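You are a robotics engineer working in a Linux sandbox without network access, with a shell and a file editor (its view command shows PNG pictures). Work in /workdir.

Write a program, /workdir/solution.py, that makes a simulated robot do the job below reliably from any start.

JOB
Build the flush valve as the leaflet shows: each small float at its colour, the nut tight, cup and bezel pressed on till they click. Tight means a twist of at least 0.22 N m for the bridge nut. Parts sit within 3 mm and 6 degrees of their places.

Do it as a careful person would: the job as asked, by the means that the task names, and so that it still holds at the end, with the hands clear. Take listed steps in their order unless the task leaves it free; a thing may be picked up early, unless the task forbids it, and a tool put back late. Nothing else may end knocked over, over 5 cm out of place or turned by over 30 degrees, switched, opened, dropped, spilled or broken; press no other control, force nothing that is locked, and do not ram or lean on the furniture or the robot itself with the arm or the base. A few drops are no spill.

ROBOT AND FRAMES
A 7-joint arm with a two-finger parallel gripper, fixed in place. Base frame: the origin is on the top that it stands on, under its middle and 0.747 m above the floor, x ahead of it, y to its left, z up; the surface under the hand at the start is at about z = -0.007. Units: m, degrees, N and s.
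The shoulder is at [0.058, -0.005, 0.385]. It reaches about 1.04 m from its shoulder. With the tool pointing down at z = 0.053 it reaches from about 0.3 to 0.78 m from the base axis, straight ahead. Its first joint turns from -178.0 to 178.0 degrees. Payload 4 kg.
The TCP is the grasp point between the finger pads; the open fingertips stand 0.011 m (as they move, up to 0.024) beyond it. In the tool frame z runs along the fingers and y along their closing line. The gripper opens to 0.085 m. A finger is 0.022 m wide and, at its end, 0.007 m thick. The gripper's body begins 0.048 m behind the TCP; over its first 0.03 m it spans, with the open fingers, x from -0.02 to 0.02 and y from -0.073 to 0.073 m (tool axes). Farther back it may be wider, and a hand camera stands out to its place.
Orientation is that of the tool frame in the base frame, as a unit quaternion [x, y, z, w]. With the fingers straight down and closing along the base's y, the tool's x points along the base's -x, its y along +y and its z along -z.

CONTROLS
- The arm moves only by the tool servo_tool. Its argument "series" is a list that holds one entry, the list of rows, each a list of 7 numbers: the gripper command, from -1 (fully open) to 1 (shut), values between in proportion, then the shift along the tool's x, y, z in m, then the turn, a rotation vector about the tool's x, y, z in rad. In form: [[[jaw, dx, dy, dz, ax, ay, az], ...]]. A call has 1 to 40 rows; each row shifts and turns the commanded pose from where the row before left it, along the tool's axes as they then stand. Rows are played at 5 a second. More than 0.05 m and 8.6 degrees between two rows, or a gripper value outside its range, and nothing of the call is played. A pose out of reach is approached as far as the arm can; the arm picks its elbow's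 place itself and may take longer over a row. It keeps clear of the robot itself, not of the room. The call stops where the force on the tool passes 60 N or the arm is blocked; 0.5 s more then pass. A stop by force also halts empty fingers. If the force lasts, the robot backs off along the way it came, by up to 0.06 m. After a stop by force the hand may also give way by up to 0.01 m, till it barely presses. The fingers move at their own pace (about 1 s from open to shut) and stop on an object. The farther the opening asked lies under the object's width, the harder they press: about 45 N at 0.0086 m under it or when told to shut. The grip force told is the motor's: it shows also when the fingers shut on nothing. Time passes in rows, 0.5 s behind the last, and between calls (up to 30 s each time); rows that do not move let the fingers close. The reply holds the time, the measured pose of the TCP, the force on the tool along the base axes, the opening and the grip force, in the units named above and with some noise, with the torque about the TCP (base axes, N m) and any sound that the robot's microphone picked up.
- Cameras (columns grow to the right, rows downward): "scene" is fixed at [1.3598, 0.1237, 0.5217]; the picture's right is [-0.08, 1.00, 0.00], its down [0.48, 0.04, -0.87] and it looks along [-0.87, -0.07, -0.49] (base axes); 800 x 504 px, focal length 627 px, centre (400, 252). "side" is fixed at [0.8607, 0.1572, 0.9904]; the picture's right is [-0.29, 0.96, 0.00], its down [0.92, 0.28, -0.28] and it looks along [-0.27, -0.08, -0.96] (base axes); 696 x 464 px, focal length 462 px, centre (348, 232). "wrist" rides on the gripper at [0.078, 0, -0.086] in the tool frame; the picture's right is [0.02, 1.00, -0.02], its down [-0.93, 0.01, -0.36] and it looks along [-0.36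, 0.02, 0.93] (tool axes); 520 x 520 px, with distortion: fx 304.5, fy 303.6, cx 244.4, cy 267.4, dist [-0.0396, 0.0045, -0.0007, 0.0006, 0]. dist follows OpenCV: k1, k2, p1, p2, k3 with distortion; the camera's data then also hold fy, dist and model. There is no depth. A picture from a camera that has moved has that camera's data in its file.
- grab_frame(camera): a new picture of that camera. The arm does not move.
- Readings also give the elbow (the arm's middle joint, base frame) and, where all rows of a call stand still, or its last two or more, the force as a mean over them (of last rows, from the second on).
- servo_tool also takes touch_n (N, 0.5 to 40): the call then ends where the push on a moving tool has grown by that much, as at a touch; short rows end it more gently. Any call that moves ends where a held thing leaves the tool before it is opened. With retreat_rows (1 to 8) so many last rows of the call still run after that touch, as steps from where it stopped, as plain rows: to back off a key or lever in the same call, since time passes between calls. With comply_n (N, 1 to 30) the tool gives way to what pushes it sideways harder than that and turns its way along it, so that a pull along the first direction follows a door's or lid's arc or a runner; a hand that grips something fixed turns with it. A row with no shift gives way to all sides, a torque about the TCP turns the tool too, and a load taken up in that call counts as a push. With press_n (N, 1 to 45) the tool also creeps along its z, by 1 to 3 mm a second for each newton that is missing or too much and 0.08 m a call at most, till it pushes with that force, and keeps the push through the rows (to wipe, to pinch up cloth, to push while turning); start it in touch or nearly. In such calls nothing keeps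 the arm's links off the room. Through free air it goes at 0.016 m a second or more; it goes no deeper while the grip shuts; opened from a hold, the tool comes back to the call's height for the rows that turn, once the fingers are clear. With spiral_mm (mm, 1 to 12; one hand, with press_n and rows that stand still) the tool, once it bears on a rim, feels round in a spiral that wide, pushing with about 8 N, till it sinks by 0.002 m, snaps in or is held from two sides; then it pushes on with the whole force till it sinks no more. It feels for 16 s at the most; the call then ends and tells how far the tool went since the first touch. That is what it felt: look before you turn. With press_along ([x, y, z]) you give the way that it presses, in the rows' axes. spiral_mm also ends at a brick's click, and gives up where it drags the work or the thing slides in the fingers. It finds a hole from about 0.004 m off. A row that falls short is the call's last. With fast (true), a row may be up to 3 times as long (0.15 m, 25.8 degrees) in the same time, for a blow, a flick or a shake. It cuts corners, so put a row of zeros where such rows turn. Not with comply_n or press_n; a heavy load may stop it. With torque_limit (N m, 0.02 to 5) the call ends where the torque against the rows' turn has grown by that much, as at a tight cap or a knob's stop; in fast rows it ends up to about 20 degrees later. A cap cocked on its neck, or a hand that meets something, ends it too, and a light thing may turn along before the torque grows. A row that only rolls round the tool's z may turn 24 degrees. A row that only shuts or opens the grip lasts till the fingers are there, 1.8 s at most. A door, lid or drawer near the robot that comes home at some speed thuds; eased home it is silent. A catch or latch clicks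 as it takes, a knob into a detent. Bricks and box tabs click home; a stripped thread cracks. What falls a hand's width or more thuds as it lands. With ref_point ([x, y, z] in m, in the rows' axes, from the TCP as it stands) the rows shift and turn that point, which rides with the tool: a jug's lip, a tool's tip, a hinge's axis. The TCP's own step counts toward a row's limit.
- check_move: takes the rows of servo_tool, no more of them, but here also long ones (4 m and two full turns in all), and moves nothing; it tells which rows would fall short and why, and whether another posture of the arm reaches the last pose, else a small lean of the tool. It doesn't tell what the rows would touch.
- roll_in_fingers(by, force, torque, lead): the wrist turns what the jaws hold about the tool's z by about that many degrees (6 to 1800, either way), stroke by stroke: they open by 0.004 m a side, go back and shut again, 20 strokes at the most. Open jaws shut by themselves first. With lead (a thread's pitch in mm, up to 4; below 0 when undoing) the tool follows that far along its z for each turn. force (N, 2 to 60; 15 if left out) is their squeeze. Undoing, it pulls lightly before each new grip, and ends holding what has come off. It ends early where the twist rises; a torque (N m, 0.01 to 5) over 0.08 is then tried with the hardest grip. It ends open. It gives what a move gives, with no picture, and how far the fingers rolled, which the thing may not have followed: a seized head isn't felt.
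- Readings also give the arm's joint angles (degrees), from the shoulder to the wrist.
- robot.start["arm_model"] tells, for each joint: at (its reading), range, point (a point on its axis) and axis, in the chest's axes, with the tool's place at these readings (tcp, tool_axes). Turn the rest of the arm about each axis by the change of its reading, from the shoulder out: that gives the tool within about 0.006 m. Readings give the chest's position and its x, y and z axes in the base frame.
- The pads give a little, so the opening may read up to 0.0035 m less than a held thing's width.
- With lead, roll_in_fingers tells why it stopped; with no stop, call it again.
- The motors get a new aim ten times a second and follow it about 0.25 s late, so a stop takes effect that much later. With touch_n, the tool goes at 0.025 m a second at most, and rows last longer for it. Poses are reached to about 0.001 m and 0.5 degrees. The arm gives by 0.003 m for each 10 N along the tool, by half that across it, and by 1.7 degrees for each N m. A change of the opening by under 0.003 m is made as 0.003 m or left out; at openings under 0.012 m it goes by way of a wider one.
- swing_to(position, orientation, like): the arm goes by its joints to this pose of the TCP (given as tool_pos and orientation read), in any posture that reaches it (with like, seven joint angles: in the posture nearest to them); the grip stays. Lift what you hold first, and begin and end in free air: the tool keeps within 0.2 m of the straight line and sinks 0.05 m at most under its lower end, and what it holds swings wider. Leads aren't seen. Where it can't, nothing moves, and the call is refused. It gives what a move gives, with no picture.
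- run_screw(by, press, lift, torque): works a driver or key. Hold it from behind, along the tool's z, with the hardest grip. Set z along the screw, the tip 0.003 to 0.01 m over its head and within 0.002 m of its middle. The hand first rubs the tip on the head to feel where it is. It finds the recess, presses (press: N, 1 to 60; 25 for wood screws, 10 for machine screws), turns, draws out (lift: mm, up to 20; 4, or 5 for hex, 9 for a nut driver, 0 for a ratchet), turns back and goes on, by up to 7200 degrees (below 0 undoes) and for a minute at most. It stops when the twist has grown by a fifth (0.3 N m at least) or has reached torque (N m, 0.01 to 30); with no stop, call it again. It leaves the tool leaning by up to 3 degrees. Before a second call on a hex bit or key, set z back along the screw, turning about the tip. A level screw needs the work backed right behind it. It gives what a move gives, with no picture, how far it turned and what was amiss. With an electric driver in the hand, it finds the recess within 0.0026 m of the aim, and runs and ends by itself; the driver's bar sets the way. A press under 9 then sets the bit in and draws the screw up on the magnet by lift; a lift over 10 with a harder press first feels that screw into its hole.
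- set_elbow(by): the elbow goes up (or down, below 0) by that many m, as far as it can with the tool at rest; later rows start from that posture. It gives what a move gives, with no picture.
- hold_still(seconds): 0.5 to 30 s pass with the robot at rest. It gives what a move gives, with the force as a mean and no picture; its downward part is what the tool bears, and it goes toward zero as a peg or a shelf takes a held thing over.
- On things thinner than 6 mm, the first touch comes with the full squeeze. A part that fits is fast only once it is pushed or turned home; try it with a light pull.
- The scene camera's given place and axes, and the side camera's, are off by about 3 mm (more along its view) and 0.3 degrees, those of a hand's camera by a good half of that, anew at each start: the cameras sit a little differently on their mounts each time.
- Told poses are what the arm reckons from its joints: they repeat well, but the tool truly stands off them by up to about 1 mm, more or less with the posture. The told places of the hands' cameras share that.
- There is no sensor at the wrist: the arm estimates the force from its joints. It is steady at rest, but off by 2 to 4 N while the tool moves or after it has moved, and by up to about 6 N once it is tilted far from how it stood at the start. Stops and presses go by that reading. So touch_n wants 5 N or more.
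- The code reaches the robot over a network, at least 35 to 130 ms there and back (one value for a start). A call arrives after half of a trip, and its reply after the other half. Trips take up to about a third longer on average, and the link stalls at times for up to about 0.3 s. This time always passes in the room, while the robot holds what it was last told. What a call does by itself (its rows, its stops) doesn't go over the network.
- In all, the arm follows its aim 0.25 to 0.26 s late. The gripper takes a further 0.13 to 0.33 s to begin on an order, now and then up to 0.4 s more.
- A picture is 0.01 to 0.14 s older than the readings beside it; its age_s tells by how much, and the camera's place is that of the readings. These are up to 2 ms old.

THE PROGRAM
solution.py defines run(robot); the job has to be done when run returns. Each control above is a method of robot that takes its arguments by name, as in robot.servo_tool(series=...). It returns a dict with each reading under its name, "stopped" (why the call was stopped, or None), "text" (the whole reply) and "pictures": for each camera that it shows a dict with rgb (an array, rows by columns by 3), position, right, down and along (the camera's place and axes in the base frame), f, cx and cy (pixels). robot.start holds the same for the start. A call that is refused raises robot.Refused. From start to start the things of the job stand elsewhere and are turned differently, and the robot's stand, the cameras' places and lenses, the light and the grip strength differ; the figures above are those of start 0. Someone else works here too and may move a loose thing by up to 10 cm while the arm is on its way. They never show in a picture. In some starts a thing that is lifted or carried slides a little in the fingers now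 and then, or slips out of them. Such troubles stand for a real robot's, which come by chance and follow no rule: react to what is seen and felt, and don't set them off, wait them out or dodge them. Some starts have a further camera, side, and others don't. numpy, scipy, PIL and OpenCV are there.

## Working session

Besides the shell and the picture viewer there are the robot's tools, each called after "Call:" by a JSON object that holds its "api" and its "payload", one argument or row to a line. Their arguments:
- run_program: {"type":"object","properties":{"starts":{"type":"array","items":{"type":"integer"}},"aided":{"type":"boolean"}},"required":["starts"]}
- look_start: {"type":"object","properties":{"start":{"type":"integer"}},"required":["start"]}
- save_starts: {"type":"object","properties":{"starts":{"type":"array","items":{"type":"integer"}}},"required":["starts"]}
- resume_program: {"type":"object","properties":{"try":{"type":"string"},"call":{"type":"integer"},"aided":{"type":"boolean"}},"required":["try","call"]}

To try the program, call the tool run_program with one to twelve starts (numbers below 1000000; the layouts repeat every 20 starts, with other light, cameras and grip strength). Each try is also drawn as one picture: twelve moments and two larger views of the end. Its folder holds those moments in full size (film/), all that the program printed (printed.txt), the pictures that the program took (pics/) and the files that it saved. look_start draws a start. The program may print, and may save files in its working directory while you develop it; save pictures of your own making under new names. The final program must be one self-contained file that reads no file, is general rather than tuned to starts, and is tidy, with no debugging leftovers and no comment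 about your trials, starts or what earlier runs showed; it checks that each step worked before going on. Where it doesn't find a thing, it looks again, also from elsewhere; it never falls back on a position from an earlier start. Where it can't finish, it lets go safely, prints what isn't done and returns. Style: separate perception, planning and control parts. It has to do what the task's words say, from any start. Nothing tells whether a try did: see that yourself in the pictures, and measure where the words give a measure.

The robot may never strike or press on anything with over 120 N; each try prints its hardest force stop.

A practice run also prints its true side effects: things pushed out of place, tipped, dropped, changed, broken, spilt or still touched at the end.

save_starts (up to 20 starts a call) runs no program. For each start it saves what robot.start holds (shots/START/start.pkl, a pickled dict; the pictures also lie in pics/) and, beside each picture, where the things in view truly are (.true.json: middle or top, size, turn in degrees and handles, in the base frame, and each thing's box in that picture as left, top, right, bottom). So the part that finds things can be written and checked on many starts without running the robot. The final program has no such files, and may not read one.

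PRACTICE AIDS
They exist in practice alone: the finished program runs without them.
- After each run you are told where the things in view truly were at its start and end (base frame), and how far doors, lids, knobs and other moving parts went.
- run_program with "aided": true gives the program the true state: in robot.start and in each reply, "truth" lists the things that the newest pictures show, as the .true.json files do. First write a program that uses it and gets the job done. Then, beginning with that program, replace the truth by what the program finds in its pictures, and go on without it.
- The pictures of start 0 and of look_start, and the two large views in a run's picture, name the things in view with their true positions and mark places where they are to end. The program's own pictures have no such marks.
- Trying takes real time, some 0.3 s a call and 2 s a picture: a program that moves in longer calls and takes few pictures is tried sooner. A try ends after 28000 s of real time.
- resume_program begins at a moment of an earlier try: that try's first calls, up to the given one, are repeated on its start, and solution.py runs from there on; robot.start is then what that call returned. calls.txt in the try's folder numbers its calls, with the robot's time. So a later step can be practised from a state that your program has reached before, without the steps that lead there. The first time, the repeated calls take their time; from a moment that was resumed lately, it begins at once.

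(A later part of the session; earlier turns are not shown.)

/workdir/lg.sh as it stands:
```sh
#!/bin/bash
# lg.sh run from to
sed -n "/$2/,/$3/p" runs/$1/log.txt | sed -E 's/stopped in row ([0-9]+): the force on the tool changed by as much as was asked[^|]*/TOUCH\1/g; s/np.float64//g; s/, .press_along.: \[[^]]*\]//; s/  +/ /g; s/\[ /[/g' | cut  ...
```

```bash
cd /workdir && ./lg.sh 050_start320 '#300 ' '#352 ' 200; cat pv.py
```

```text
 #300 servo p [667.9 26.6 343.8] e [0. 0. 0.] F [0.7 -1. 0.5] Mz -0.02 w 85.3/0 
travel n=72 cost 0.8 tilt 20 gap 0 q [-16. 58. -77. 65. -105. -98. 77.]
 #301 picture search_round valve seal t=1374
 #302 servo p [649.3 -61.2 354.8] e [0. 0. 0.] F [0.7 -0.1 -1.9] Mz -0.06 w 85.3/0 
travel n=75 cost 0.6 tilt 10 gap 0 q [-30. 59. -83. 63. -111. -99. 89.]
 #303 picture search_round valve seal t=1376
parts seen 8 known 12 missing [] []
sightings [array([581., 68., 26.])] [600. 33. 111.]
 #304 servo p [602. 123. 167.1] e [0. 0. 0.] F [-1.1 -0.1 0.7] Mz 0.15 w 85.3/0 
travel n=41 cost 2.3 tilt 0 gap 0 q [-20. 76. -82. 79. -106. -85. 92.]
 #305 picture search_round valve seal t=1402
 #306 servo p [488.4 63.4 135.6] e [0. 0. 0.] F [1.5 -0.6 -1.1] Mz 0.06 w 85.3/0 
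travel n=68 cost 1.3 tilt 40 gap 0 q [-10. 70. -65. 133. -68. -93. 26.]
 #307 picture search_round valve seal t=1405
SEARCHED valve seal False False
 #308 servo p [528.9 98.9 191. ] e [0.4 -0. -0.2] F [0.3 -0.4 -0.7] Mz 0.11 w 85.3/0 
travel n=94 cost 0.7 tilt 40 gap 0 q [-4. 65. -69. 113. -85. -96. 32.]
 #309 picture view_post valve seal t=1411
 #310 servo p [601.9 18.4 222.2] e [0.6 1. -0.3] F [0. 0.4 0.1] Mz 0.05 w 85.3/0 
travel n=77 cost 0.7 tilt 0 gap 0 q [-32. 72. -87. 80. -109. -90. 102.]
 #311 picture view_post valve seal t=1414
body 2 [0.16 -0.03 -0.4 ] [-0.06 -0.01 -0.02 -0. ] sup 0.65
on post valve seal [-0.24 -1.06 79.52] lean 4.6 sup 0.37 TRUE d[1. 0.7 81.1] tilt 19
 #312 servo p [529.4 99.7 191.2] e [0.7 0.8 -0. ] F [0.6 -0.1 -1.2] Mz 0.01 w 85.3/0 
travel n=94 cost 0.7 tilt 40 gap 0 q [-4. 64. -68. 113. -86. -95. 32.]
 #313 picture view_post valve seal t=1418
 #314 servo p [602.5 19. 222.5] e [0. 0. 0.] F [-0.4 0.1 0.1] Mz -0.02 w 85.3/0 
travel n=77 cost 0.7 tilt 0 gap 0 q [-31. 71. -86. 80. -110. -89. 103.]
 #315 picture view_post valve seal t=1421
body 4 [-0.09 0.01 -0.49] [0. -0.01 -0.03 0.01] sup 0.66
on post valve seal [-0.09 -1.12 79.45] lean 4.7 sup 0.37 TRUE d[1.1 0.7 81.1] tilt 19
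 #316 servo p [598.9 31.5 205.1] e [0. -0.8 -0.4] F [-0.2 -0.4 -1.3] Mz 0.05 w 85.3/0 
travel n=63 cost 1.9 tilt 0 gap 0 q [-30. 72. -85. 82. -108. -88. 100.]
 #317 picture approach valve seal t=1425
body 1 [0.01 -0.19 -0.15] [-0.02 -0.01 -0.01 -0. ] sup 0.63
 #318 servo p [599. 31.3 205.2] e [0.1 -1. -0.3] F [-0.8 2. 0.1] Mz 0.0 w 29.9/0 
 #319 servo touch_n=12 p [599.2 31.5 138.6] e [0. 0. 0.] F [-0.3 -1.3 1.1] Mz 0.07 w 30.3/0 stopped in row 38: TOUCH; the commanded pose now lies on the row's line, as far along as t 
 #320 servo p [599.7 31.4 205.1] e [0.5 -0.1 -0.4] F [-1.4 0.1 0.3] Mz -0.08 w 29.9/0 
 #321 servo p [599.7 31.6 205.5] e [0.5 0.1 -0. ] F [-1.7 -0.8 -0.1] Mz -0.09 w 85.3/0 
 #322 servo p [576.5 91.5 205.8] e [0.6 0.4 0.3] F [-1.4 -0.3 0.5] Mz 0.05 w 85.3/0 
 #323 picture withdraw valve seal t=1440
 #324 servo p [535.8 22.3 205.4] e [-0.1 0.4 -0.1] F [0.3 -0.1 0.4] Mz 0.08 w 85.3/0 
 #325 picture withdraw valve seal t=1442
body 1 [-0.12 -0.04 0.02] [0.1 -0.04 0.01 0. ] sup 0.71
body 2 [-0.07 -0.1 0.03] [0.15 -0.04 0.02 0.02] sup 0.68
on post valve seal [0.28 -0.15 82.67] lean 1.3 sup 0.37 TRUE d[1.2 -0.2 81.1] tilt 17
 #326 servo p [528.6 98.6 190.7] e [0.2 -0.1 -0.5] F [-0.6 1. 0.6] Mz -0.03 w 85.3/0 
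travel n=94 cost 0.7 tilt 40 gap 0 q [-3. 62. -66. 113. -87. -93. 31.]
 #327 picture view_post valve seal t=1446
 #328 servo p [600.9 17.1 222.1] e [-0.5 -0.2 -0.4] F [-1.3 0.7 -1.3] Mz -0.06 w 85.3/0 
travel n=77 cost 0.7 tilt 0 gap 0 q [-32. 70. -85. 80. -111. -88. 103.]
 #329 picture view_post valve seal t=1449
body 4 [0.05 0.13 -0.26] [-0.05 -0.05 0.01 0.05] sup 0.65
on post valve seal [0.29 -0.12 83.02] lean 17.3 sup 0.67 TRUE d[1.1 -0.4 81.1] tilt 17
FAILED it is stuck on its post
 #330 servo p [528.8 99.4 191.3] e [0.3 0.6 0.1] F [-0.3 -0.8 -0.9] Mz -0.02 w 85.3/0 
travel n=94 cost 0.7 tilt 40 gap 0 q [-3. 62. -65. 112. -88. -92. 31.]
 #331 picture view_post valve seal t=1455
 #332 servo p [601. 17.5 222.2] e [-0.4 0.1 -0.3] F [-0.9 0.7 -0.6] Mz -0.03 w 85.3/0 
travel n=77 cost 0.7 tilt 0 gap 0 q [-31. 69. -83. 80. -112. -88. 103.]
 #333 picture view_post valve seal t=1458
body 2 [0.11 -0.26 -0.47] [-0.08 -0.02 0. 0.05] sup 0.66
on post valve seal [-0.04 -0.98 79.1 ] lean 3.9 sup 0.37 TRUE d[1. -0.1 81.1] tilt 17
 #334 servo p [529.1 98.6 190.8] e [0.4 -0.1 -0.4] F [1.3 -2.5 0.1] Mz 0.0 w 85.3/0 
travel n=94 cost 0.7 tilt 40 gap 0 q [-3. 61. -64. 113. -88. -90. 31.]
 #335 picture view_post valve seal t=1462
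 #336 servo p [601.2 17.1 221.9] e [-0.2 0. -0.6] F [-1. 0.1 -0.9] Mz -0.04 w 85.3/0 
travel n=77 cost 0.7 tilt 0 gap 0 q [-32. 69. -83. 80. -112. -87. 103.]
 #337 picture view_post valve seal t=1465
body 4 [-0.01 0.03 -0.51] [-0.03 -0.02 -0. 0.06] sup 0.66
on post valve seal [-0.06 -1. 79.29] lean 3.7 sup 0.36 TRUE d[1. -0.1 81.1] tilt 17
 #338 servo p [599.1 32.2 205.1] e [0.1 0.1 -0.4] F [-0.9 -0.2 -0.7] Mz 0.05 w 85.3/0 
travel n=63 cost 1.9 tilt 0 gap 0 q [-30. 70. -82. 81. -111. -85. 101.]
 #339 picture approach valve seal t=1469
body 1 [-0.07 -0.06 -0.11] [-0.04 -0.02 -0. -0. ] sup 0.64
 #340 servo p [599.2 32.1 205.1] e [0.2 -0. -0.4] F [-0.9 -0.1 -0.7] Mz 0.05 w 30.9/0 
 #341 servo touch_n=12 p [598.8 31.9 138.7] e [0. 0. 0.] F [0.4 -0.6 1.5] Mz 0.07 w 29.9/0 stopped in row 38: TOUCH; the commanded pose now lies on the row's line, as far along as t 
 #342 servo p [599.1 31.8 205.4] e [0.3 -0.1 -0.1] F [-0.9 -0.3 0.7] Mz 0.03 w 30.3/0 
 #343 servo p [599.1 31.9 205.3] e [0.3 0. -0.2] F [-1. -0.3 0.6] Mz 0.03 w 84.7/0 
 #344 servo p [575.7 91.6 205.4] e [0.2 0.1 -0.1] F [0.7 -0.8 -0.7] Mz 0.05 w 84.7/0 
 #345 picture withdraw valve seal t=1484
 #346 servo p [535.8 22.5 205.6] e [0.3 0.2 0.1] F [-0.4 -0.3 0.2] Mz -0.01 w 84.7/0 
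 #347 picture withdraw valve seal t=1486
body 1 [-0.3 0.29 0.02] [0.08 -0.04 0.02 0. ] sup 0.69
body 2 [-0.2 0.2 -0.04] [0.19 -0.04 0.02 0.02] sup 0.66
on post valve seal [0.3 -0.2 83.34] lean 16.6 sup 0.66 TRUE d[1.2 -0.3 82.1] tilt 16
 #348 servo p [529.1 99.5 190.8] e [0.8 0.8 -0.4] F [-0.2 -1.8 0.2] Mz 0.1 w 84.7/0 
travel n=94 cost 0.7 tilt 40 gap 0 q [-2. 60. -63. 112. -89. -89. 31.]
 #349 picture view_post valve seal t=1490
 #350 servo p [601.1 17.3 222.2] e [-0.3 -0.2 -0.3] F [0.8 -2.3 -1.7] Mz 0.05 w 84.7/0 
travel n=77 cost 0.7 tilt 0 gap 0 q [-31. 68. -81. 80. -114. -86. 104.]
 #351 picture view_post valve seal t=1493
body 4 [0.05 0.07 -0.28] [-0.05 -0.04 0.01 0.07] sup 0.65
on post valve seal [0.28 -0.28 83.25] lean 16.8 sup 0.66 TRUE d[1.2 -0.4 82.1] tilt 16
FAILED it is stuck on its post
 #352 servo p [528.6 99. 190.8] e [0.2 0.1 -0.4] F [-0.3 -0.2 -0.2] Mz -0.01 w 84.7/0 
import sys,pickle,glob,cv2,numpy as np,mont
def pics(run):
    out={}
    with open(glob.glob(f'/workdir/runs/{run}')[0]+'/pics.pkl','rb') as f:
        while True:
            try: r=pickle.load(f); out[r[0]]=r
            except EOFError: return out
if __name__=='__main__':
    # pv.py run cols scale n|tag ...
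    P=pics(sys.argv[1]); ims=[]
    for a in sys.argv[4:]:
        for n in ([int(a)] if a.isdigit() else [k for k in P if a in P[k][5]]):
            i=np.ascontiguousarray(P[n][2]['rgb']).copy(); cv2.putText(i,f'{n} {P[n][5]}',(4,16),0,0.6,(255,255,0),2); ims.append(i)
    mont.montage(ims,'v/a.png',int(sys.argv[2]),float(sys.argv[3]))
```

```bash
cd /workdir && python3 pv.py 050_start320 4 0.8 54 58 60 73 81 83 97 349
```

```text
(no output)
```

View /workdir/v/a.png

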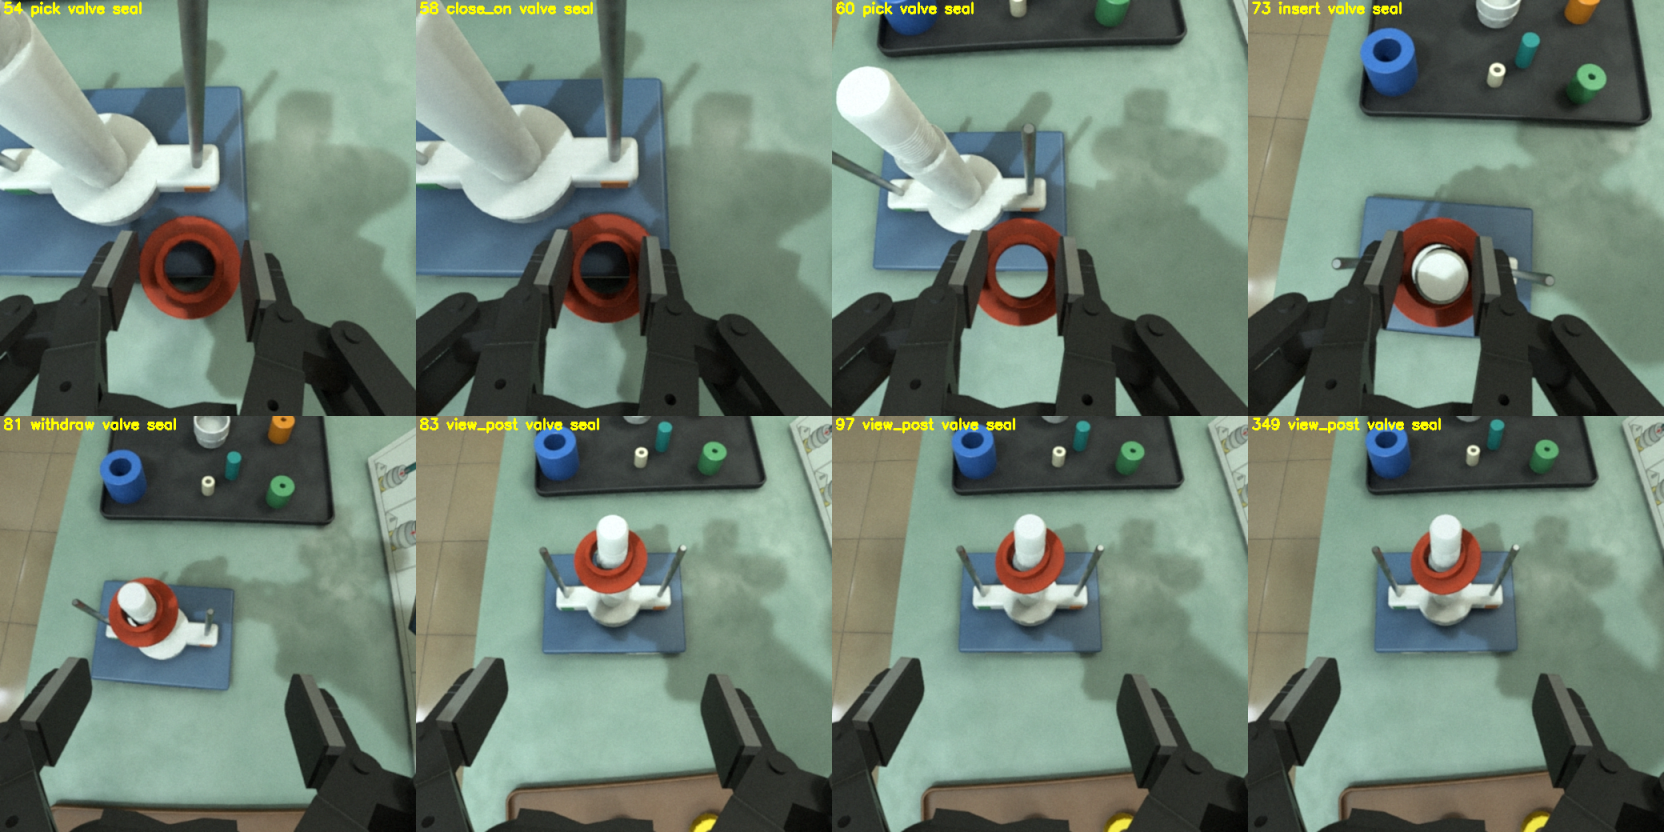

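```bash
cd /workdir && grep -lE "PUSH|stuck" runs/*/printed.txt | while read f; do echo "$f: $(grep -E 'PUSH|stuck' $f | head -3 | tr '\n' '|')"; done; ./lg.sh 050_start320 '#24 ' '#33 ' 200; cat src/40_arm.py; sed -n '56,58p' runs/050_start320/calls.txt | cut -c1-600
```

```text
runs/013_start1/printed.txt: Stopped: it is stuck above its seat #432. Not done: bridge nut, button cup, ring button, centre button, button bezel.|
runs/018_start7/printed.txt: valve seal: it is stuck on its post #22; trying again|PUSH 40|
runs/019_start17/printed.txt: PUSH 69|
runs/028_start38/printed.txt: PUSH 65|
runs/028_start39/printed.txt: valve seal: it is stuck on its post #74; trying again|PUSH 92|
runs/039_start67/printed.txt: PUSH 70|
runs/045_start208/printed.txt: PUSH 65|
runs/046_start323/printed.txt: valve seal: it is stuck on its post #76; trying again|PUSH 95|
runs/046_start324/printed.txt: valve seal: it is stuck on its post #118; trying again|valve seal: it is stuck on its post #140; trying again|valve seal: it is stuck on its post #162; trying again|
runs/050_start320/printed.txt: valve seal: it is stuck on its post #329; trying again|valve seal: it is stuck on its post #351; trying again|valve seal: it is stuck on its post #373; trying again|
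 #24 servo p [851. -127.1 37.9] e [-0.7 -1.1 -0.5] F [2.2 -0.2 0.6] Mz 0.08 w 47.3/0 
 #25 picture pick valve seal t=84
parts seen 1 known 13 missing [] []
 #26 servo p [851. -126.7 37.9] e [-0.9 -0.8 -0.5] F [2.2 -0.1 0.5] Mz 0.07 w 47.3/0 
 #27 servo touch_n=9 p [851.7 -126.5 25.1] e [-0.2 -0.6 -1. ] F [0.3 -0.6 1.3] Mz 0.18 w 47.3/0 
 #28 servo p [852. -126.5 26.5] e [0.1 -0.6 0.4] F [0.9 -1.2 2.3] Mz 0.2 w 33.3/8 
 #29 picture close_on valve seal t=88
 #30 servo p [851. -125.9 105.7] e [-0.9 0. -0.4] F [-0.2 -0.6 -0.8] Mz -0.16 w 33.3/6 
 #31 picture pick valve seal t=90
hold True sup 0.53/0.54 TRUE d[0.9 -0.3 0.6] tilt 1
 #32 servo p [580.9 97.7 204.2] e [0. 0. 0.] F [1.2 -2. 0.4] Mz 0.14 w 32.0/2 
travel n=32 cost 3.2 tilt 38 gap 0 q [73. 63. 75. 109. -53. 32. -22.]
 #33 servo p [582. 98.6 206. ] e [-0.2 0.1 0.2] F [0.5 -1.3 0.2] Mz 0.03 w 32.0/3 


# ======================================================================================================
# Control
# ======================================================================================================

class StepFailed(Exception):
    """A step did not work out."""


class Arm:
    """The robot's controls in the base frame. `pos` and `rot` are measured, `aim_pos` and `aim_rot` commanded."""

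    MAX_ROWS = 40

    def __init__(self, robot):
        self.robot, self.jaw, self.clicked = robot, -1.0, False
        self.read(robot.start)
        self.aim_pos, self.aim_rot = self.pos, self.rot

    def read(self, reply):
        self.reply = reply
        self.pos, self.rot = np.array(reply["tool_pos"], float), Rotation.from_quat(reply["orientation"]).as_matrix()
        self.joints, self.force = np.radians(reply["joint angles"]), np.array(reply["force"], float)
        self.opening = reply["gripper_width"]
        self.let_go = "left the tool" in (reply.get("stopped") or "")
        self.clicked |= "snap" in (reply.get("heard") or "")

    def call(self, control, **arguments):
        """Runs a control. Where the tool ends away from its aim, the next move starts from where it is."""
        self.read(getattr(self.robot, control)(**arguments))
        if self.reply["stopped"] or np.linalg.norm(self.pos - self.aim_pos) > 1.6 * MM:
            self.aim_pos = self.pos
        if np.linalg.norm(turn_vector(self.rot.T @ self.aim_rot)) > 0.8 * DEG:
            self.aim_rot = self.rot
        return self.reply

    def play(self, rows, **options):
        return self.call("servo_tool", series=[[[self.jaw, *map(float, row)] for row in rows]], **options)

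    def follow(self, spots, rots, rest=1, **options):
        """Takes the tool through poses, one a row. Returns whether it went without being stopped."""
        for first in range(0, len(spots), self.MAX_ROWS - rest):
            rows = []
            for pos, rot in islice(zip(spots, rots), first, first + self.MAX_ROWS - rest):
                rows.append([*((pos - self.aim_pos) @ self.aim_rot), *turn_vector(self.aim_rot.T @ rot)])
                self.aim_pos, self.aim_rot = pos, rot
            if self.play(rows + [[0] * 6] * rest, **options)["stopped"]:
                return False
        return True

    def move(self, pos, rot=None, step=TRAVEL_STEP, **options):
        """Moves the tool in a straight line, `step` a row."""
        spin = np.zeros(3) if rot is None else turn_vector(self.aim_rot.T @ rot)
        count = 1 + int(max(np.linalg.norm(pos - self.aim_pos) / step, np.linalg.norm(spin) / TRAVEL_TURN))
        rots = [self.aim_rot @ turn(spin * (k + 1) / count) for k in range(count)]
        return self.follow(np.linspace(self.aim_pos, pos, count + 1)[1:], rots, **options)

    def grip(self, opening):
        self.jaw = float(np.clip(1 - 2 * opening / FULL_OPENING, -1, 1))
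        self.play([[0] * 6])

    def swing(self, pos, rot, joints):
        """Goes to a pose by the joints. Returns whether it got there."""
        try:
            self.call("swing_to", position=pos.tolist(), orientation=Rotation.from_matrix(rot).as_quat().tolist(),
                      like=np.degrees(joints).tolist())
        except self.robot.Refused:
            return False
        if not self.reply["stopped"]:
            self.aim_pos, self.aim_rot = pos, rot
        return not self.reply["stopped"]

    def frame(self, camera):
        return self.robot.grab_frame(camera=camera)["pictures"][camera]
56 169.8 s servo_tool
57 171.7 s servo_tool
58 171.8 s grab_frame
```

```bash
cd /workdir && for r in 019_start17 028_start38 028_start39 039_start67 045_start208 046_start323 046_start324; do echo == $r; sed -n '/===== valve seal/,/===== valve piston/p' runs/$r/log.txt | grep -E "^on post|touch_n=12|^felt|^hold" | sed -E 's/  +/ /g; s/\[ /[/g; s/; the commanded.*//' | cut -c1-130 | tail -n +4 | head -12; done
```

```text
== 019_start17
felt True part at [0.2 -0.4 172.6]
hold True sup 0.52/0.48 TRUE d[-0.1 -0.2 0.5] tilt 1
felt True part at [0.9 -0.1 164.8]
felt False part at [0.3 0.9 113.8]
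on post valve seal [0.34 -0.18 79.56] lean 4.2 sup 0.68 TRUE d[0.6 0.2 79.1] tilt 3
on post valve seal [0.34 -0.26 79.07] lean 3.7 sup 0.64 TRUE d[0.6 0.2 79.1] tilt 3
on post valve seal [0.58 0.67 -0.16] lean 0.1 sup 0.81 TRUE d[-0.3 0.9 -0.9] tilt 0
== 028_start38
felt True part at [-0.1 0.1 174.1]
hold True sup 0.54/0.60 TRUE d[-0.5 -1.1 0.3] tilt 1
felt True part at [0.6 0.5 165. ]
felt True part at [-0.6 0.4 121.8]
on post valve seal [0.4 0.44 76.13] lean 15.2 sup 0.70 TRUE d[-0.7 -0.5 75.1] tilt 16
on post valve seal [1.16 0.54 74.47] lean 9.0 sup 0.42 TRUE d[-0.6 -0.1 75.1] tilt 16
on post valve seal [-0.06 -0.2 -0.34] lean 0.1 sup 0.70 TRUE d[-0.7 -0.3 0.1] tilt 0
== 028_start39
felt True part at [0.7 0.1 172.9]
hold True sup 0.41/0.53 TRUE d[-1.2 0.5 -0.4] tilt 1
felt True part at [0.7 0. 164.1]
felt True part at [0.4 -1. 120.4]
on post valve seal [-0.04 0.45 75.62] lean 1.6 sup 0.57 TRUE d[-0.6 0.6 73.5] tilt 13
on post valve seal [-0.24 -0.05 77.82] lean 0.6 sup 0.50 TRUE d[-0.5 0.5 73.5] tilt 13
on post valve seal [0.35 0.52 73.46] lean 11.3 sup 0.69 TRUE d[1.2 -0.1 72.5] tilt 15
on post valve seal [0.32 0.42 74.15] lean 11.3 sup 0.62 TRUE d[1.1 -0. 72.5] tilt 15
on post valve seal [0.41 0.47 74.68] lean 11.5 sup 0.66 TRUE d[0.8 0.1 72.5] tilt 15
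on post valve seal [0.39 0.46 74.53] lean 11.4 sup 0.65 TRUE d[0.8 0.1 72.5] tilt 15
on post valve seal [0.12 -0.38 -0.3 ] lean 0.1 sup 0.66 TRUE d[1.2 0.1 -1.5] tilt 0
== 039_start67
hold True sup 0.41/0.48 SLID [1. -0.01 -0.15] 0.0 TRUE d[1.9 -0. -2.8] tilt 2
felt True part at [-0.3 -0. 173.7]
hold True sup 0.24/0.48 TRUE d[-1.2 1.6 -25.1] tilt 33
felt True part at [-0.5 0.6 165.3]
felt True part at [-1.6 -0.1 119. ]
on post valve seal [0.21 -0.37 77.03] lean 14.2 sup 0.75 TRUE d[0.2 0.5 76.5] tilt 16
on post valve seal [0.11 -0.48 77.38] lean 3.0 sup 0.47 TRUE d[0. 0.1 76.5] tilt 16
 #63 servo touch_n=12 p [410.6 316.2 124.7] e [0. 0. 0.] F [-0.7 1. 1.4] Mz -0.09 w 29.3/0 
 #64 servo touch_n=12 p [409.9 315.9 123.7] e [-0.1 0. -0.6] F [-0.1 1.1 1.4] Mz -0.03 w 29.3/0 
on post valve seal [0.13 0.46 -0.75] lean 0.1 sup 0.72 TRUE d[0.6 1.1 -1.5] tilt 0
== 045_start208
felt True part at [0.3 -1. 172.9]
hold True sup 0.42/0.38 TRUE d[0.3 0.5 -0.3] tilt 0
felt True part at [0.2 0.1 164.2]
felt True part at [-0. 0.9 119.9]
on post valve seal [0.16 -0.47 81.9 ] lean 14.9 sup 0.66 TRUE d[0.1 -0.1 81.1] tilt 15
on post valve seal [-0.01 -0.25 82.88] lean 15.2 sup 0.55 TRUE d[0.3 0.1 81.1] tilt 15
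 #59 servo touch_n=12 p [488.3 -2.6 131.8] e [0. 0. 0.] F [-0.4 0.3 1.4] Mz 0.25 w 31.2/0 
on post valve seal [-0.41 0.21 -0.5 ] lean 0.1 sup 0.78 TRUE d[-0.7 -0. -0.9] tilt 0
== 046_start323
hold True sup 0.22/0.55 TRUE d[-0.7 -0.8 -74.3] tilt 17
felt True part at [0.6 1. 172.8]
hold True sup 0.31/0.55 TRUE d[-0. -0.2 -60.3] tilt 17
felt True part at [0.2 0.6 164.8]
felt True part at [0.9 -0.2 115.5]
on post valve seal [0.2 0.54 82.52] lean 0.4 sup 0.53 TRUE d[0. 0.1 82.3] tilt 16
on post valve seal [0.22 0.62 82.72] lean 1.4 sup 0.44 TRUE d[0.1 -0.1 82.3] tilt 16
 #65 servo touch_n=12 p [399.8 459.6 146.6] e [0. 0. 0.] F [1.4 0.5 5.6] Mz 0.08 w 32.4/2 
 #66 servo touch_n=12 p [400. 459.7 146.3] e [0. 0. 0.] F [2. 0.3 3.4] Mz 0.1 w 32.1/1 stopped in row 4: TOUCH
on post valve seal [0.48 0.65 82.15] lean 11.0 sup 0.74 TRUE d[-0.2 0.5 81.3] tilt 13
on post valve seal [0.47 0.49 82.42] lean 11.0 sup 0.62 TRUE d[-0.2 0.2 81.3] tilt 13
on post valve seal [0.05 0.65 84.13] lean 8.7 sup 0.55 TRUE d[0.5 -0. 81.3] tilt 13
== 046_start324
hold True sup 0.78/0.88 SLID [-0.31 -0.01 5.29] -0.1 TRUE d[1.9 -2.7 5.5] tilt 144
felt True part at [-97.2 -223.9 28.7]
hold True sup 0.50/0.67 TRUE d[-0. -0.3 1.3] tilt 2
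hold True sup 0.53/0.67 TRUE d[0.1 0.4 0.9] tilt 2
hold True sup 0.53/0.67 TRUE d[0.7 0.1 0.7] tilt 2
felt True part at [-0.7 0.1 173. ]
hold True sup 0.50/0.67 TRUE d[0.3 -0.3 0.4] tilt 2
hold False sup 0.11/0.67 TRUE d[0.2 0.2 -60.7] tilt 17
on post valve seal [-0.41 -0.22 80.31] lean 15.3 sup 0.69 TRUE d[0.1 0.1 79.3] tilt 17
on post valve seal [-0.26 -0.19 81.05] lean 3.9 sup 0.40 TRUE d[0.2 0. 79.3] tilt 17
 #108 servo touch_n=12 p [503.9 80.1 144.1] e [0. 0. 0.] F [-1.8 -0.9 1.6] Mz -0.01 w 30.8/1 stopped in row 39: TOUCH
on post valve seal [-0.49 -0.43 80. ] lean 1.3 sup 0.49 TRUE d[0.3 0.4 77.3] tilt 17
```

```bash
cd /workdir && cat rs.py hv.py; sed -n '/^class Solid/,$p' src/10_shapes.py
```

```text
# rs.py RUN N [nparts] [extra code file]: builds a resuming solution.py from the state at the first picture at/after call N
import sys,base64,zlib,pickle,os
from pv import pics
run,n=sys.argv[1],int(sys.argv[2]); R=pics(run); st=R[min([k for k in R if k>=n] or [max(R)])][6]
start=pickle.load(open(f'runs/{run}/start.pkl','rb')); base={k:start[k] for k in ('arm_model','chest position','chest axes')}
open('/tmp/res.py','w').write(f'''
import base64
_st, _base = pickle.loads(base64.b64decode({base64.b64encode(pickle.dumps((st,base)))!r}))
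NAME = {{p.name: p for p in PARTS}}
def before(f): pass
def after(f): pass
def run(robot):
    r = robot.hold_still(seconds=0.5); robot.start.update(r); robot.start.update(_base); robot.start['pictures'] = robot.grab_frame(camera='wrist')['pictures']
    pilot = Pilot(robot); scout = Scout(pilot); fitter = Fitter(pilot, scout); pl, st = pilot.place, _st
    pilot.arm.jaw = float(np.clip(1 - 2 * (pilot.arm.opening - 0.007 * (pilot.arm.reply['finger_force'] > 10)) / FULL_OPENING, -1, 1))
    pl.table_z, pl.scale, pl.posts = st['table_z'], st['scale'], st['posts']; pilot.mount.eye, pilot.mount.axes = st['mount']
    pl.body = Solid(BODY, *st['body']); pl.loose = {{NAME[k]: Solid(NAME[k].shape, *v) for k, v in st['loose'].items()}}; pl.fitted = [NAME[k] for k in st['fitted']]
    pl.trays = [Solid(tray_rim(*h), p, r) for h, p, r in st['trays']]; pl.fixtures += [Obstacle(Solid(LEAFLET, *s), 0.02) for s in st['leaflet']]
    todo = [p for p in PARTS if p not in pl.fitted][:{sys.argv[3]}]
    todo = before(fitter) or todo
    for p in todo: fitter.fit(p); print('fitted', p.name, _n[0])
    after(fitter)
'''+(open(sys.argv[4]).read() if len(sys.argv)>4 else ''))
os.system('./b.sh dbg.py /tmp/res.py')
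import sys
from dv import *
from pv import pics
def mk(rec):
    n,cam,pic,op,truth,tag,st=rec
    start=pickle.load(open(RUN+'/start.pkl','rb'))
    m=CameraMount(start['pictures']['wrist'],SimpleNamespace(pos=np.array(start['tool_pos']),rot=Rotation.from_quat(start['orientation']).as_matrix())); m.eye,m.axes=st['mount']
    if 'arm' in st: pos,rot=st['arm']; m.told=[st['told']]*10
    else: p=Picture(pic); rot=turn(turn_vector(p.axes.T@m.told[0][1])); pos=p.eye-rot@m.told[0][0]
    return m.picture(pic,SimpleNamespace(pos=pos,rot=rot,opening=op))
NAME={p.name:p for p in PARTS}
def place_of(st):
    pl=Workplace(); pl.table_z,pl.scale,pl.posts=st['table_z'],st['scale'],st['posts']
    pl.body=st['body'] and Solid(BODY,*st['body']); pl.loose={NAME[k]:Solid(NAME[k].shape,*v) for k,v in st['loose'].items()}; pl.fitted=[NAME[k] for k in st['fitted']]
    pl.trays=[Solid(tray_rim(*h),p,r) for h,p,r in st['trays']]; pl.fixtures+=[Solid(LEAFLET,*s) for s in st['leaflet']]
    return pl
def load(run):
    global RUN
    RUN=glob.glob('/workdir/runs/'+run)[0]; return pics(run)
if __name__=='__main__':
    R=load(sys.argv[1]); ims=[]
    ks=[k for k in R if any(a==str(k) or a in R[k][5] for a in sys.argv[2:])]
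    for k in ks:
        P=mk(R[k]); nxt=R[min(j for j in R if j>k)][6]['hold'] or R[k][6]['hold']
        if not nxt: continue
        s=Solid(NAME[nxt[0]].shape,*nxt[2]).carried_by(P.hand.pos,P.hand.rot)
        im=overlay(P,[s],r=90,out=380); cv2.putText(im,str(k),(4,16),0,0.6,(255,255,0),2); ims.append(im)
    mont.montage(ims,'v/a.png',4,1)
class Solid:
    """A shape at a place: `pos` is the middle of its underside."""
    shape: Shape
    pos: np.ndarray
    rot: np.ndarray = field(default_factory=lambda: np.eye(3))
    scale: float = 1.0

    def to_base(self, local):
        return self.pos + self.scale * np.asarray(local) @ self.rot.T

    def to_local(self, points):
        return (points - self.pos) @ self.rot / self.scale

    def hides(self, points, eye):
        return self.shape.hides(self.to_local(points), self.to_local(eye), 1.2 * MM)

    def distance(self, points):
        return self.scale * self.shape.distance(self.to_local(points))

    def bounds(self, margin):
        corners = self.to_base(self.shape.corners)
        return corners.min(0) - margin, corners.max(0) + margin

    def moved(self, shift=(0, 0, 0), spin=(0, 0, 0), about=None, growth=0.0):
        about = self.pos if about is None else about
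        rot = turn(spin)
        return Solid(self.shape, about + shift + rot @ (self.pos - about), rot @ self.rot, self.scale + growth)

    def upside_down(self):
        return self.moved(spin=self.rot[:, 1] * np.pi, about=self.middle)

    def carried_by(self, pos, rot):
        """This solid, given in a frame at (pos, rot), in the base frame."""
        return Solid(self.shape, pos + rot @ self.pos, rot @ self.rot, self.scale)

    def seen_from(self, pos, rot):
        """This solid in the frame at (pos, rot)."""
        return Solid(self.shape, rot.T @ (self.pos - pos), rot.T @ self.rot, self.scale)

    @property
    def height(self):
        return self.scale * self.shape.height

    @property
    def radius(self):
        return self.scale * self.shape.radius

    @property
    def axis(self):
        return self.rot[:, 2]

    @property
    def middle(self):
        return self.pos + self.axis * self.height / 2

    @property
    def top(self):
        return self.pos + self.axis * self.height

    @property
    def lean(self):
        """The angle between the axis and the vertical."""
        return float(np.arccos(np.clip(self.axis[2], -1, 1)))

    @property
    def highest(self):
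        return self.middle[2] + abs(self.axis[2]) * self.height / 2 + np.sin(self.lean) * self.radius

    @property
    def lowest(self):
        return 2 * self.middle[2] - self.highest

    @property
    def yaw(self):
        return bearing(self.rot[:, 0])
```

```bash
cd /workdir && cat src/00_head.py src/22_fit.py && sed -i 's/\[Obstacle(Solid(LEAFLET, \*s), 0.02) for s/[Solid(LEAFLET, *s) for s/' rs.py && for r in 028_start38 028_start39 039_start67 045_start208 046_start323 046_start324; do echo $r $(grep -m1 -n "picture approach valve seal" runs/$r/log.txt); done
```

```text
"""Builds the flush valve from its loose parts, in the leaflet's order.

The file has four parts:
  models      the shapes of the kit and of the hand
  perception  finds and measures those shapes in pictures
  planning    chooses grasps, views and arm postures that are clear of everything
  control     moves the arm and runs the steps, checking each before the next

Lengths are in metres and angles in radians, unless a name says otherwise.
"""
import copy
from contextlib import suppress
from dataclasses import dataclass, field, replace
from functools import cached_property
from itertools import islice, product
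from types import SimpleNamespace

import cv2
import numpy as np
from scipy.spatial import cKDTree
from scipy.spatial.transform import Rotation

MM = 0.001
DEG = np.pi / 180
UP = np.array([0.0, 0.0, 1.0])
FLAT = np.array([1.0, 1.0, 0.0])
PIXEL_SHIFT = 0.5


def turn(vector):
    """Rotation matrix of a rotation vector."""
    return cv2.Rodrigues(np.asarray(vector, float))[0]


def turns_about(axis, angles):
    cross = np.cross(np.eye(3), axis)
    return np.eye(3) + np.sin(angles)[:, None, None] * cross + (1 - np.cos(angles))[:, None, None] * (cross @ cross)


def turn_vector(matrix):
    return Rotation.from_matrix(matrix).as_rotvec()


def unit(vectors):
    return vectors / np.maximum(np.linalg.norm(vectors, axis=-1, keepdims=True), 1e-12)


def wrap(angle):
    return (angle + np.pi) % (2 * np.pi) - np.pi


def bearing(vector):
    return float(np.arctan2(vector[1], vector[0]))


def level_distance(a, b):
    return float(np.hypot(a[0] - b[0], a[1] - b[1]))


def image_edges(solid, picture, local, tangents):
    """Pixels of a solid's edge points, the edges' normals there and how many pixels a metre of edge covers."""
    pixels = picture.project(solid.to_base(local))
    along = (picture.project(solid.to_base(local + tangents * 1e-4)) - pixels) / 1e-4
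    return pixels, unit(along[:, ::-1] * (1, -1)), np.linalg.norm(along, axis=1)


def visible_edges(solid, picture, others=()):
    """The solid's edge points that the picture shows, with their tangents, pixels, normals and weights.

    Points that lie so near another edge that the two blur into one get little weight.
    """
    local, tangents, numbers = solid.shape.outline(solid.to_local(picture.eye))
    seen = picture.shows(solid.to_base(local), others)
    local, tangents, numbers = local[seen], tangents[seen], numbers[seen]
    pixels, normals, stretch = image_edges(solid, picture, local, tangents)
    weights = np.ones(len(local))
    if len(local) > 1:
        weights = np.clip(stretch / np.percentile(stretch, 75), 0, 1)
        pairs = cKDTree(pixels).query_pairs(5.0, output_type="ndarray")
        a, b = np.r_[pairs, pairs[:, ::-1]].T
        gap = np.abs(((pixels[a] - pixels[b]) * normals[a]).sum(1))
        crowded = (numbers[a] != numbers[b]) & (np.abs((normals[a] * normals[b]).sum(1)) > 0.9)
        weights[np.unique(a[crowded & (gap > 0.6) & (gap < 2.6)])] *= 0.25
    return local, tangents, pixels, normals, weights


def find_edges(picture, pixels, normals, reach):
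    """Offset along each normal to the best nearby colour step, and how clear that step is (0 to 1)."""
    steps = np.arange(-reach - 0.5, reach + 0.6, 0.5)
    spots = pixels[:, None] + steps[:, None] * normals[:, None]
    normal, tangent = normals[:, None], (normals[:, ::-1] * (1, -1))[:, None]
    change = sum(picture.colours(spots + k * tangent + 0.75 * normal)
                 - picture.colours(spots + k * tangent - 0.75 * normal) for k in (-1, 0, 1))
    size = np.linalg.norm(change, axis=-1) / 3
    left, middle, right = size[:, :-2], size[:, 1:-1], size[:, 2:]
    merit = np.sqrt(middle) * ((middle >= left) & (middle > right)) * np.exp(-0.5 * (steps[1:-1] / reach) ** 2)
    rows, best = np.arange(len(pixels)), merit.argmax(1)
    left, middle, right = left[rows, best], middle[rows, best], right[rows, best]
    offset = steps[1:-1][best] + np.clip(0.25 * (right - left) / np.maximum(2 * middle - left - right, 1e-6), -0.3, 0.3)
    return offset, np.clip((middle - 4) / 14, 0, 1) * (merit[rows, best] > 0)


@dataclass
class Fit:
    """`support` is the share of the visible outline that lies on an edge, `shown` how much outline was visible."""
    values: np.ndarray
    support: float
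    shown: float


def fit_edges(place, spread, pictures, others=(), reaches=(4, 3, 2, 1.5)):
    """Fits place(values, picture) -> Solid to the pictures' edges, from zeros with the given prior spread."""
    spread = np.asarray(spread, float)
    values, identity = np.zeros(len(spread)), np.eye(len(spread))
    for reach in reaches:
        found = []
        for picture in pictures:
            local, _, pixels, normals, weights = visible_edges(place(values * spread, picture), picture, others)
            if len(local) > 5:
                nudged = [place((values + 0.01 * row) * spread, picture).to_base(local) for row in identity]
                slopes = np.stack([((picture.project(each) - pixels) * normals).sum(1) / 0.01 for each in nudged], 1)
                found.append((slopes, weights, *find_edges(picture, pixels, normals, reach)))
        if not found:
            return Fit(values * spread, 0.0, 0.0)
        slopes, weights, offsets, clearness = (np.concatenate(column) for column in zip(*found))
        step = np.zeros(len(spread))
        for softness in reach * np.array([1.0, 0.6, 0.4, 0.3, 0.3]):
            trust = weights * clearness / (1 + ((offsets - slopes @ step) / softness) ** 2) ** 2
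            normal = slopes.T @ (slopes * trust[:, None]) + identity
            step = np.linalg.solve(normal, slopes.T @ (trust * offsets) - values)
        values = values + step
    on_edge = (np.abs(offsets - slopes @ step) < 0.9) * np.minimum(3 * clearness, 1)
    return Fit(values * spread, float(weights @ on_edge / weights.sum()), float(weights.sum()))


def edge_scores(solid, picture, shifts, others=()):
    """How well the solid's outline lies on the picture's edges (0 to 1) for each of many small shifts."""
    local, _, _, normals, weights = visible_edges(solid, picture, others)
    if len(local) < 10:
        return np.zeros(len(shifts))
    keep = slice(None, None, 1 + len(local) // 200)
    pixels = picture.project(solid.to_base(local[keep]) + np.asarray(shifts)[:, None])
    contrast = picture.contrast(pixels, normals[keep]) * picture.inside(pixels)
    return contrast / (contrast + 15) @ weights[keep] / weights[keep].sum()


def grid(reach, step, first=(1, 0, 0), second=(0, 1, 0)):
    """Shifts that fill a disc in the plane of two directions."""
    ticks = np.arange(-int(reach / step), int(reach / step) + 1) * step
    a, b = (g.ravel() for g in np.meshgrid(ticks, ticks))
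    keep = np.hypot(a, b) <= reach + 1e-9
    return np.outer(a[keep], first) + np.outer(b[keep], second)
028_start38 95: #57 picture approach valve seal t=135
028_start39 103: #62 picture approach valve seal t=151
039_start67 101: #61 picture approach valve seal t=161
045_start208 95: #57 picture approach valve seal t=139
046_start323 103: #63 picture approach valve seal t=146
046_start324 168: #106 picture approach valve seal t=238
```

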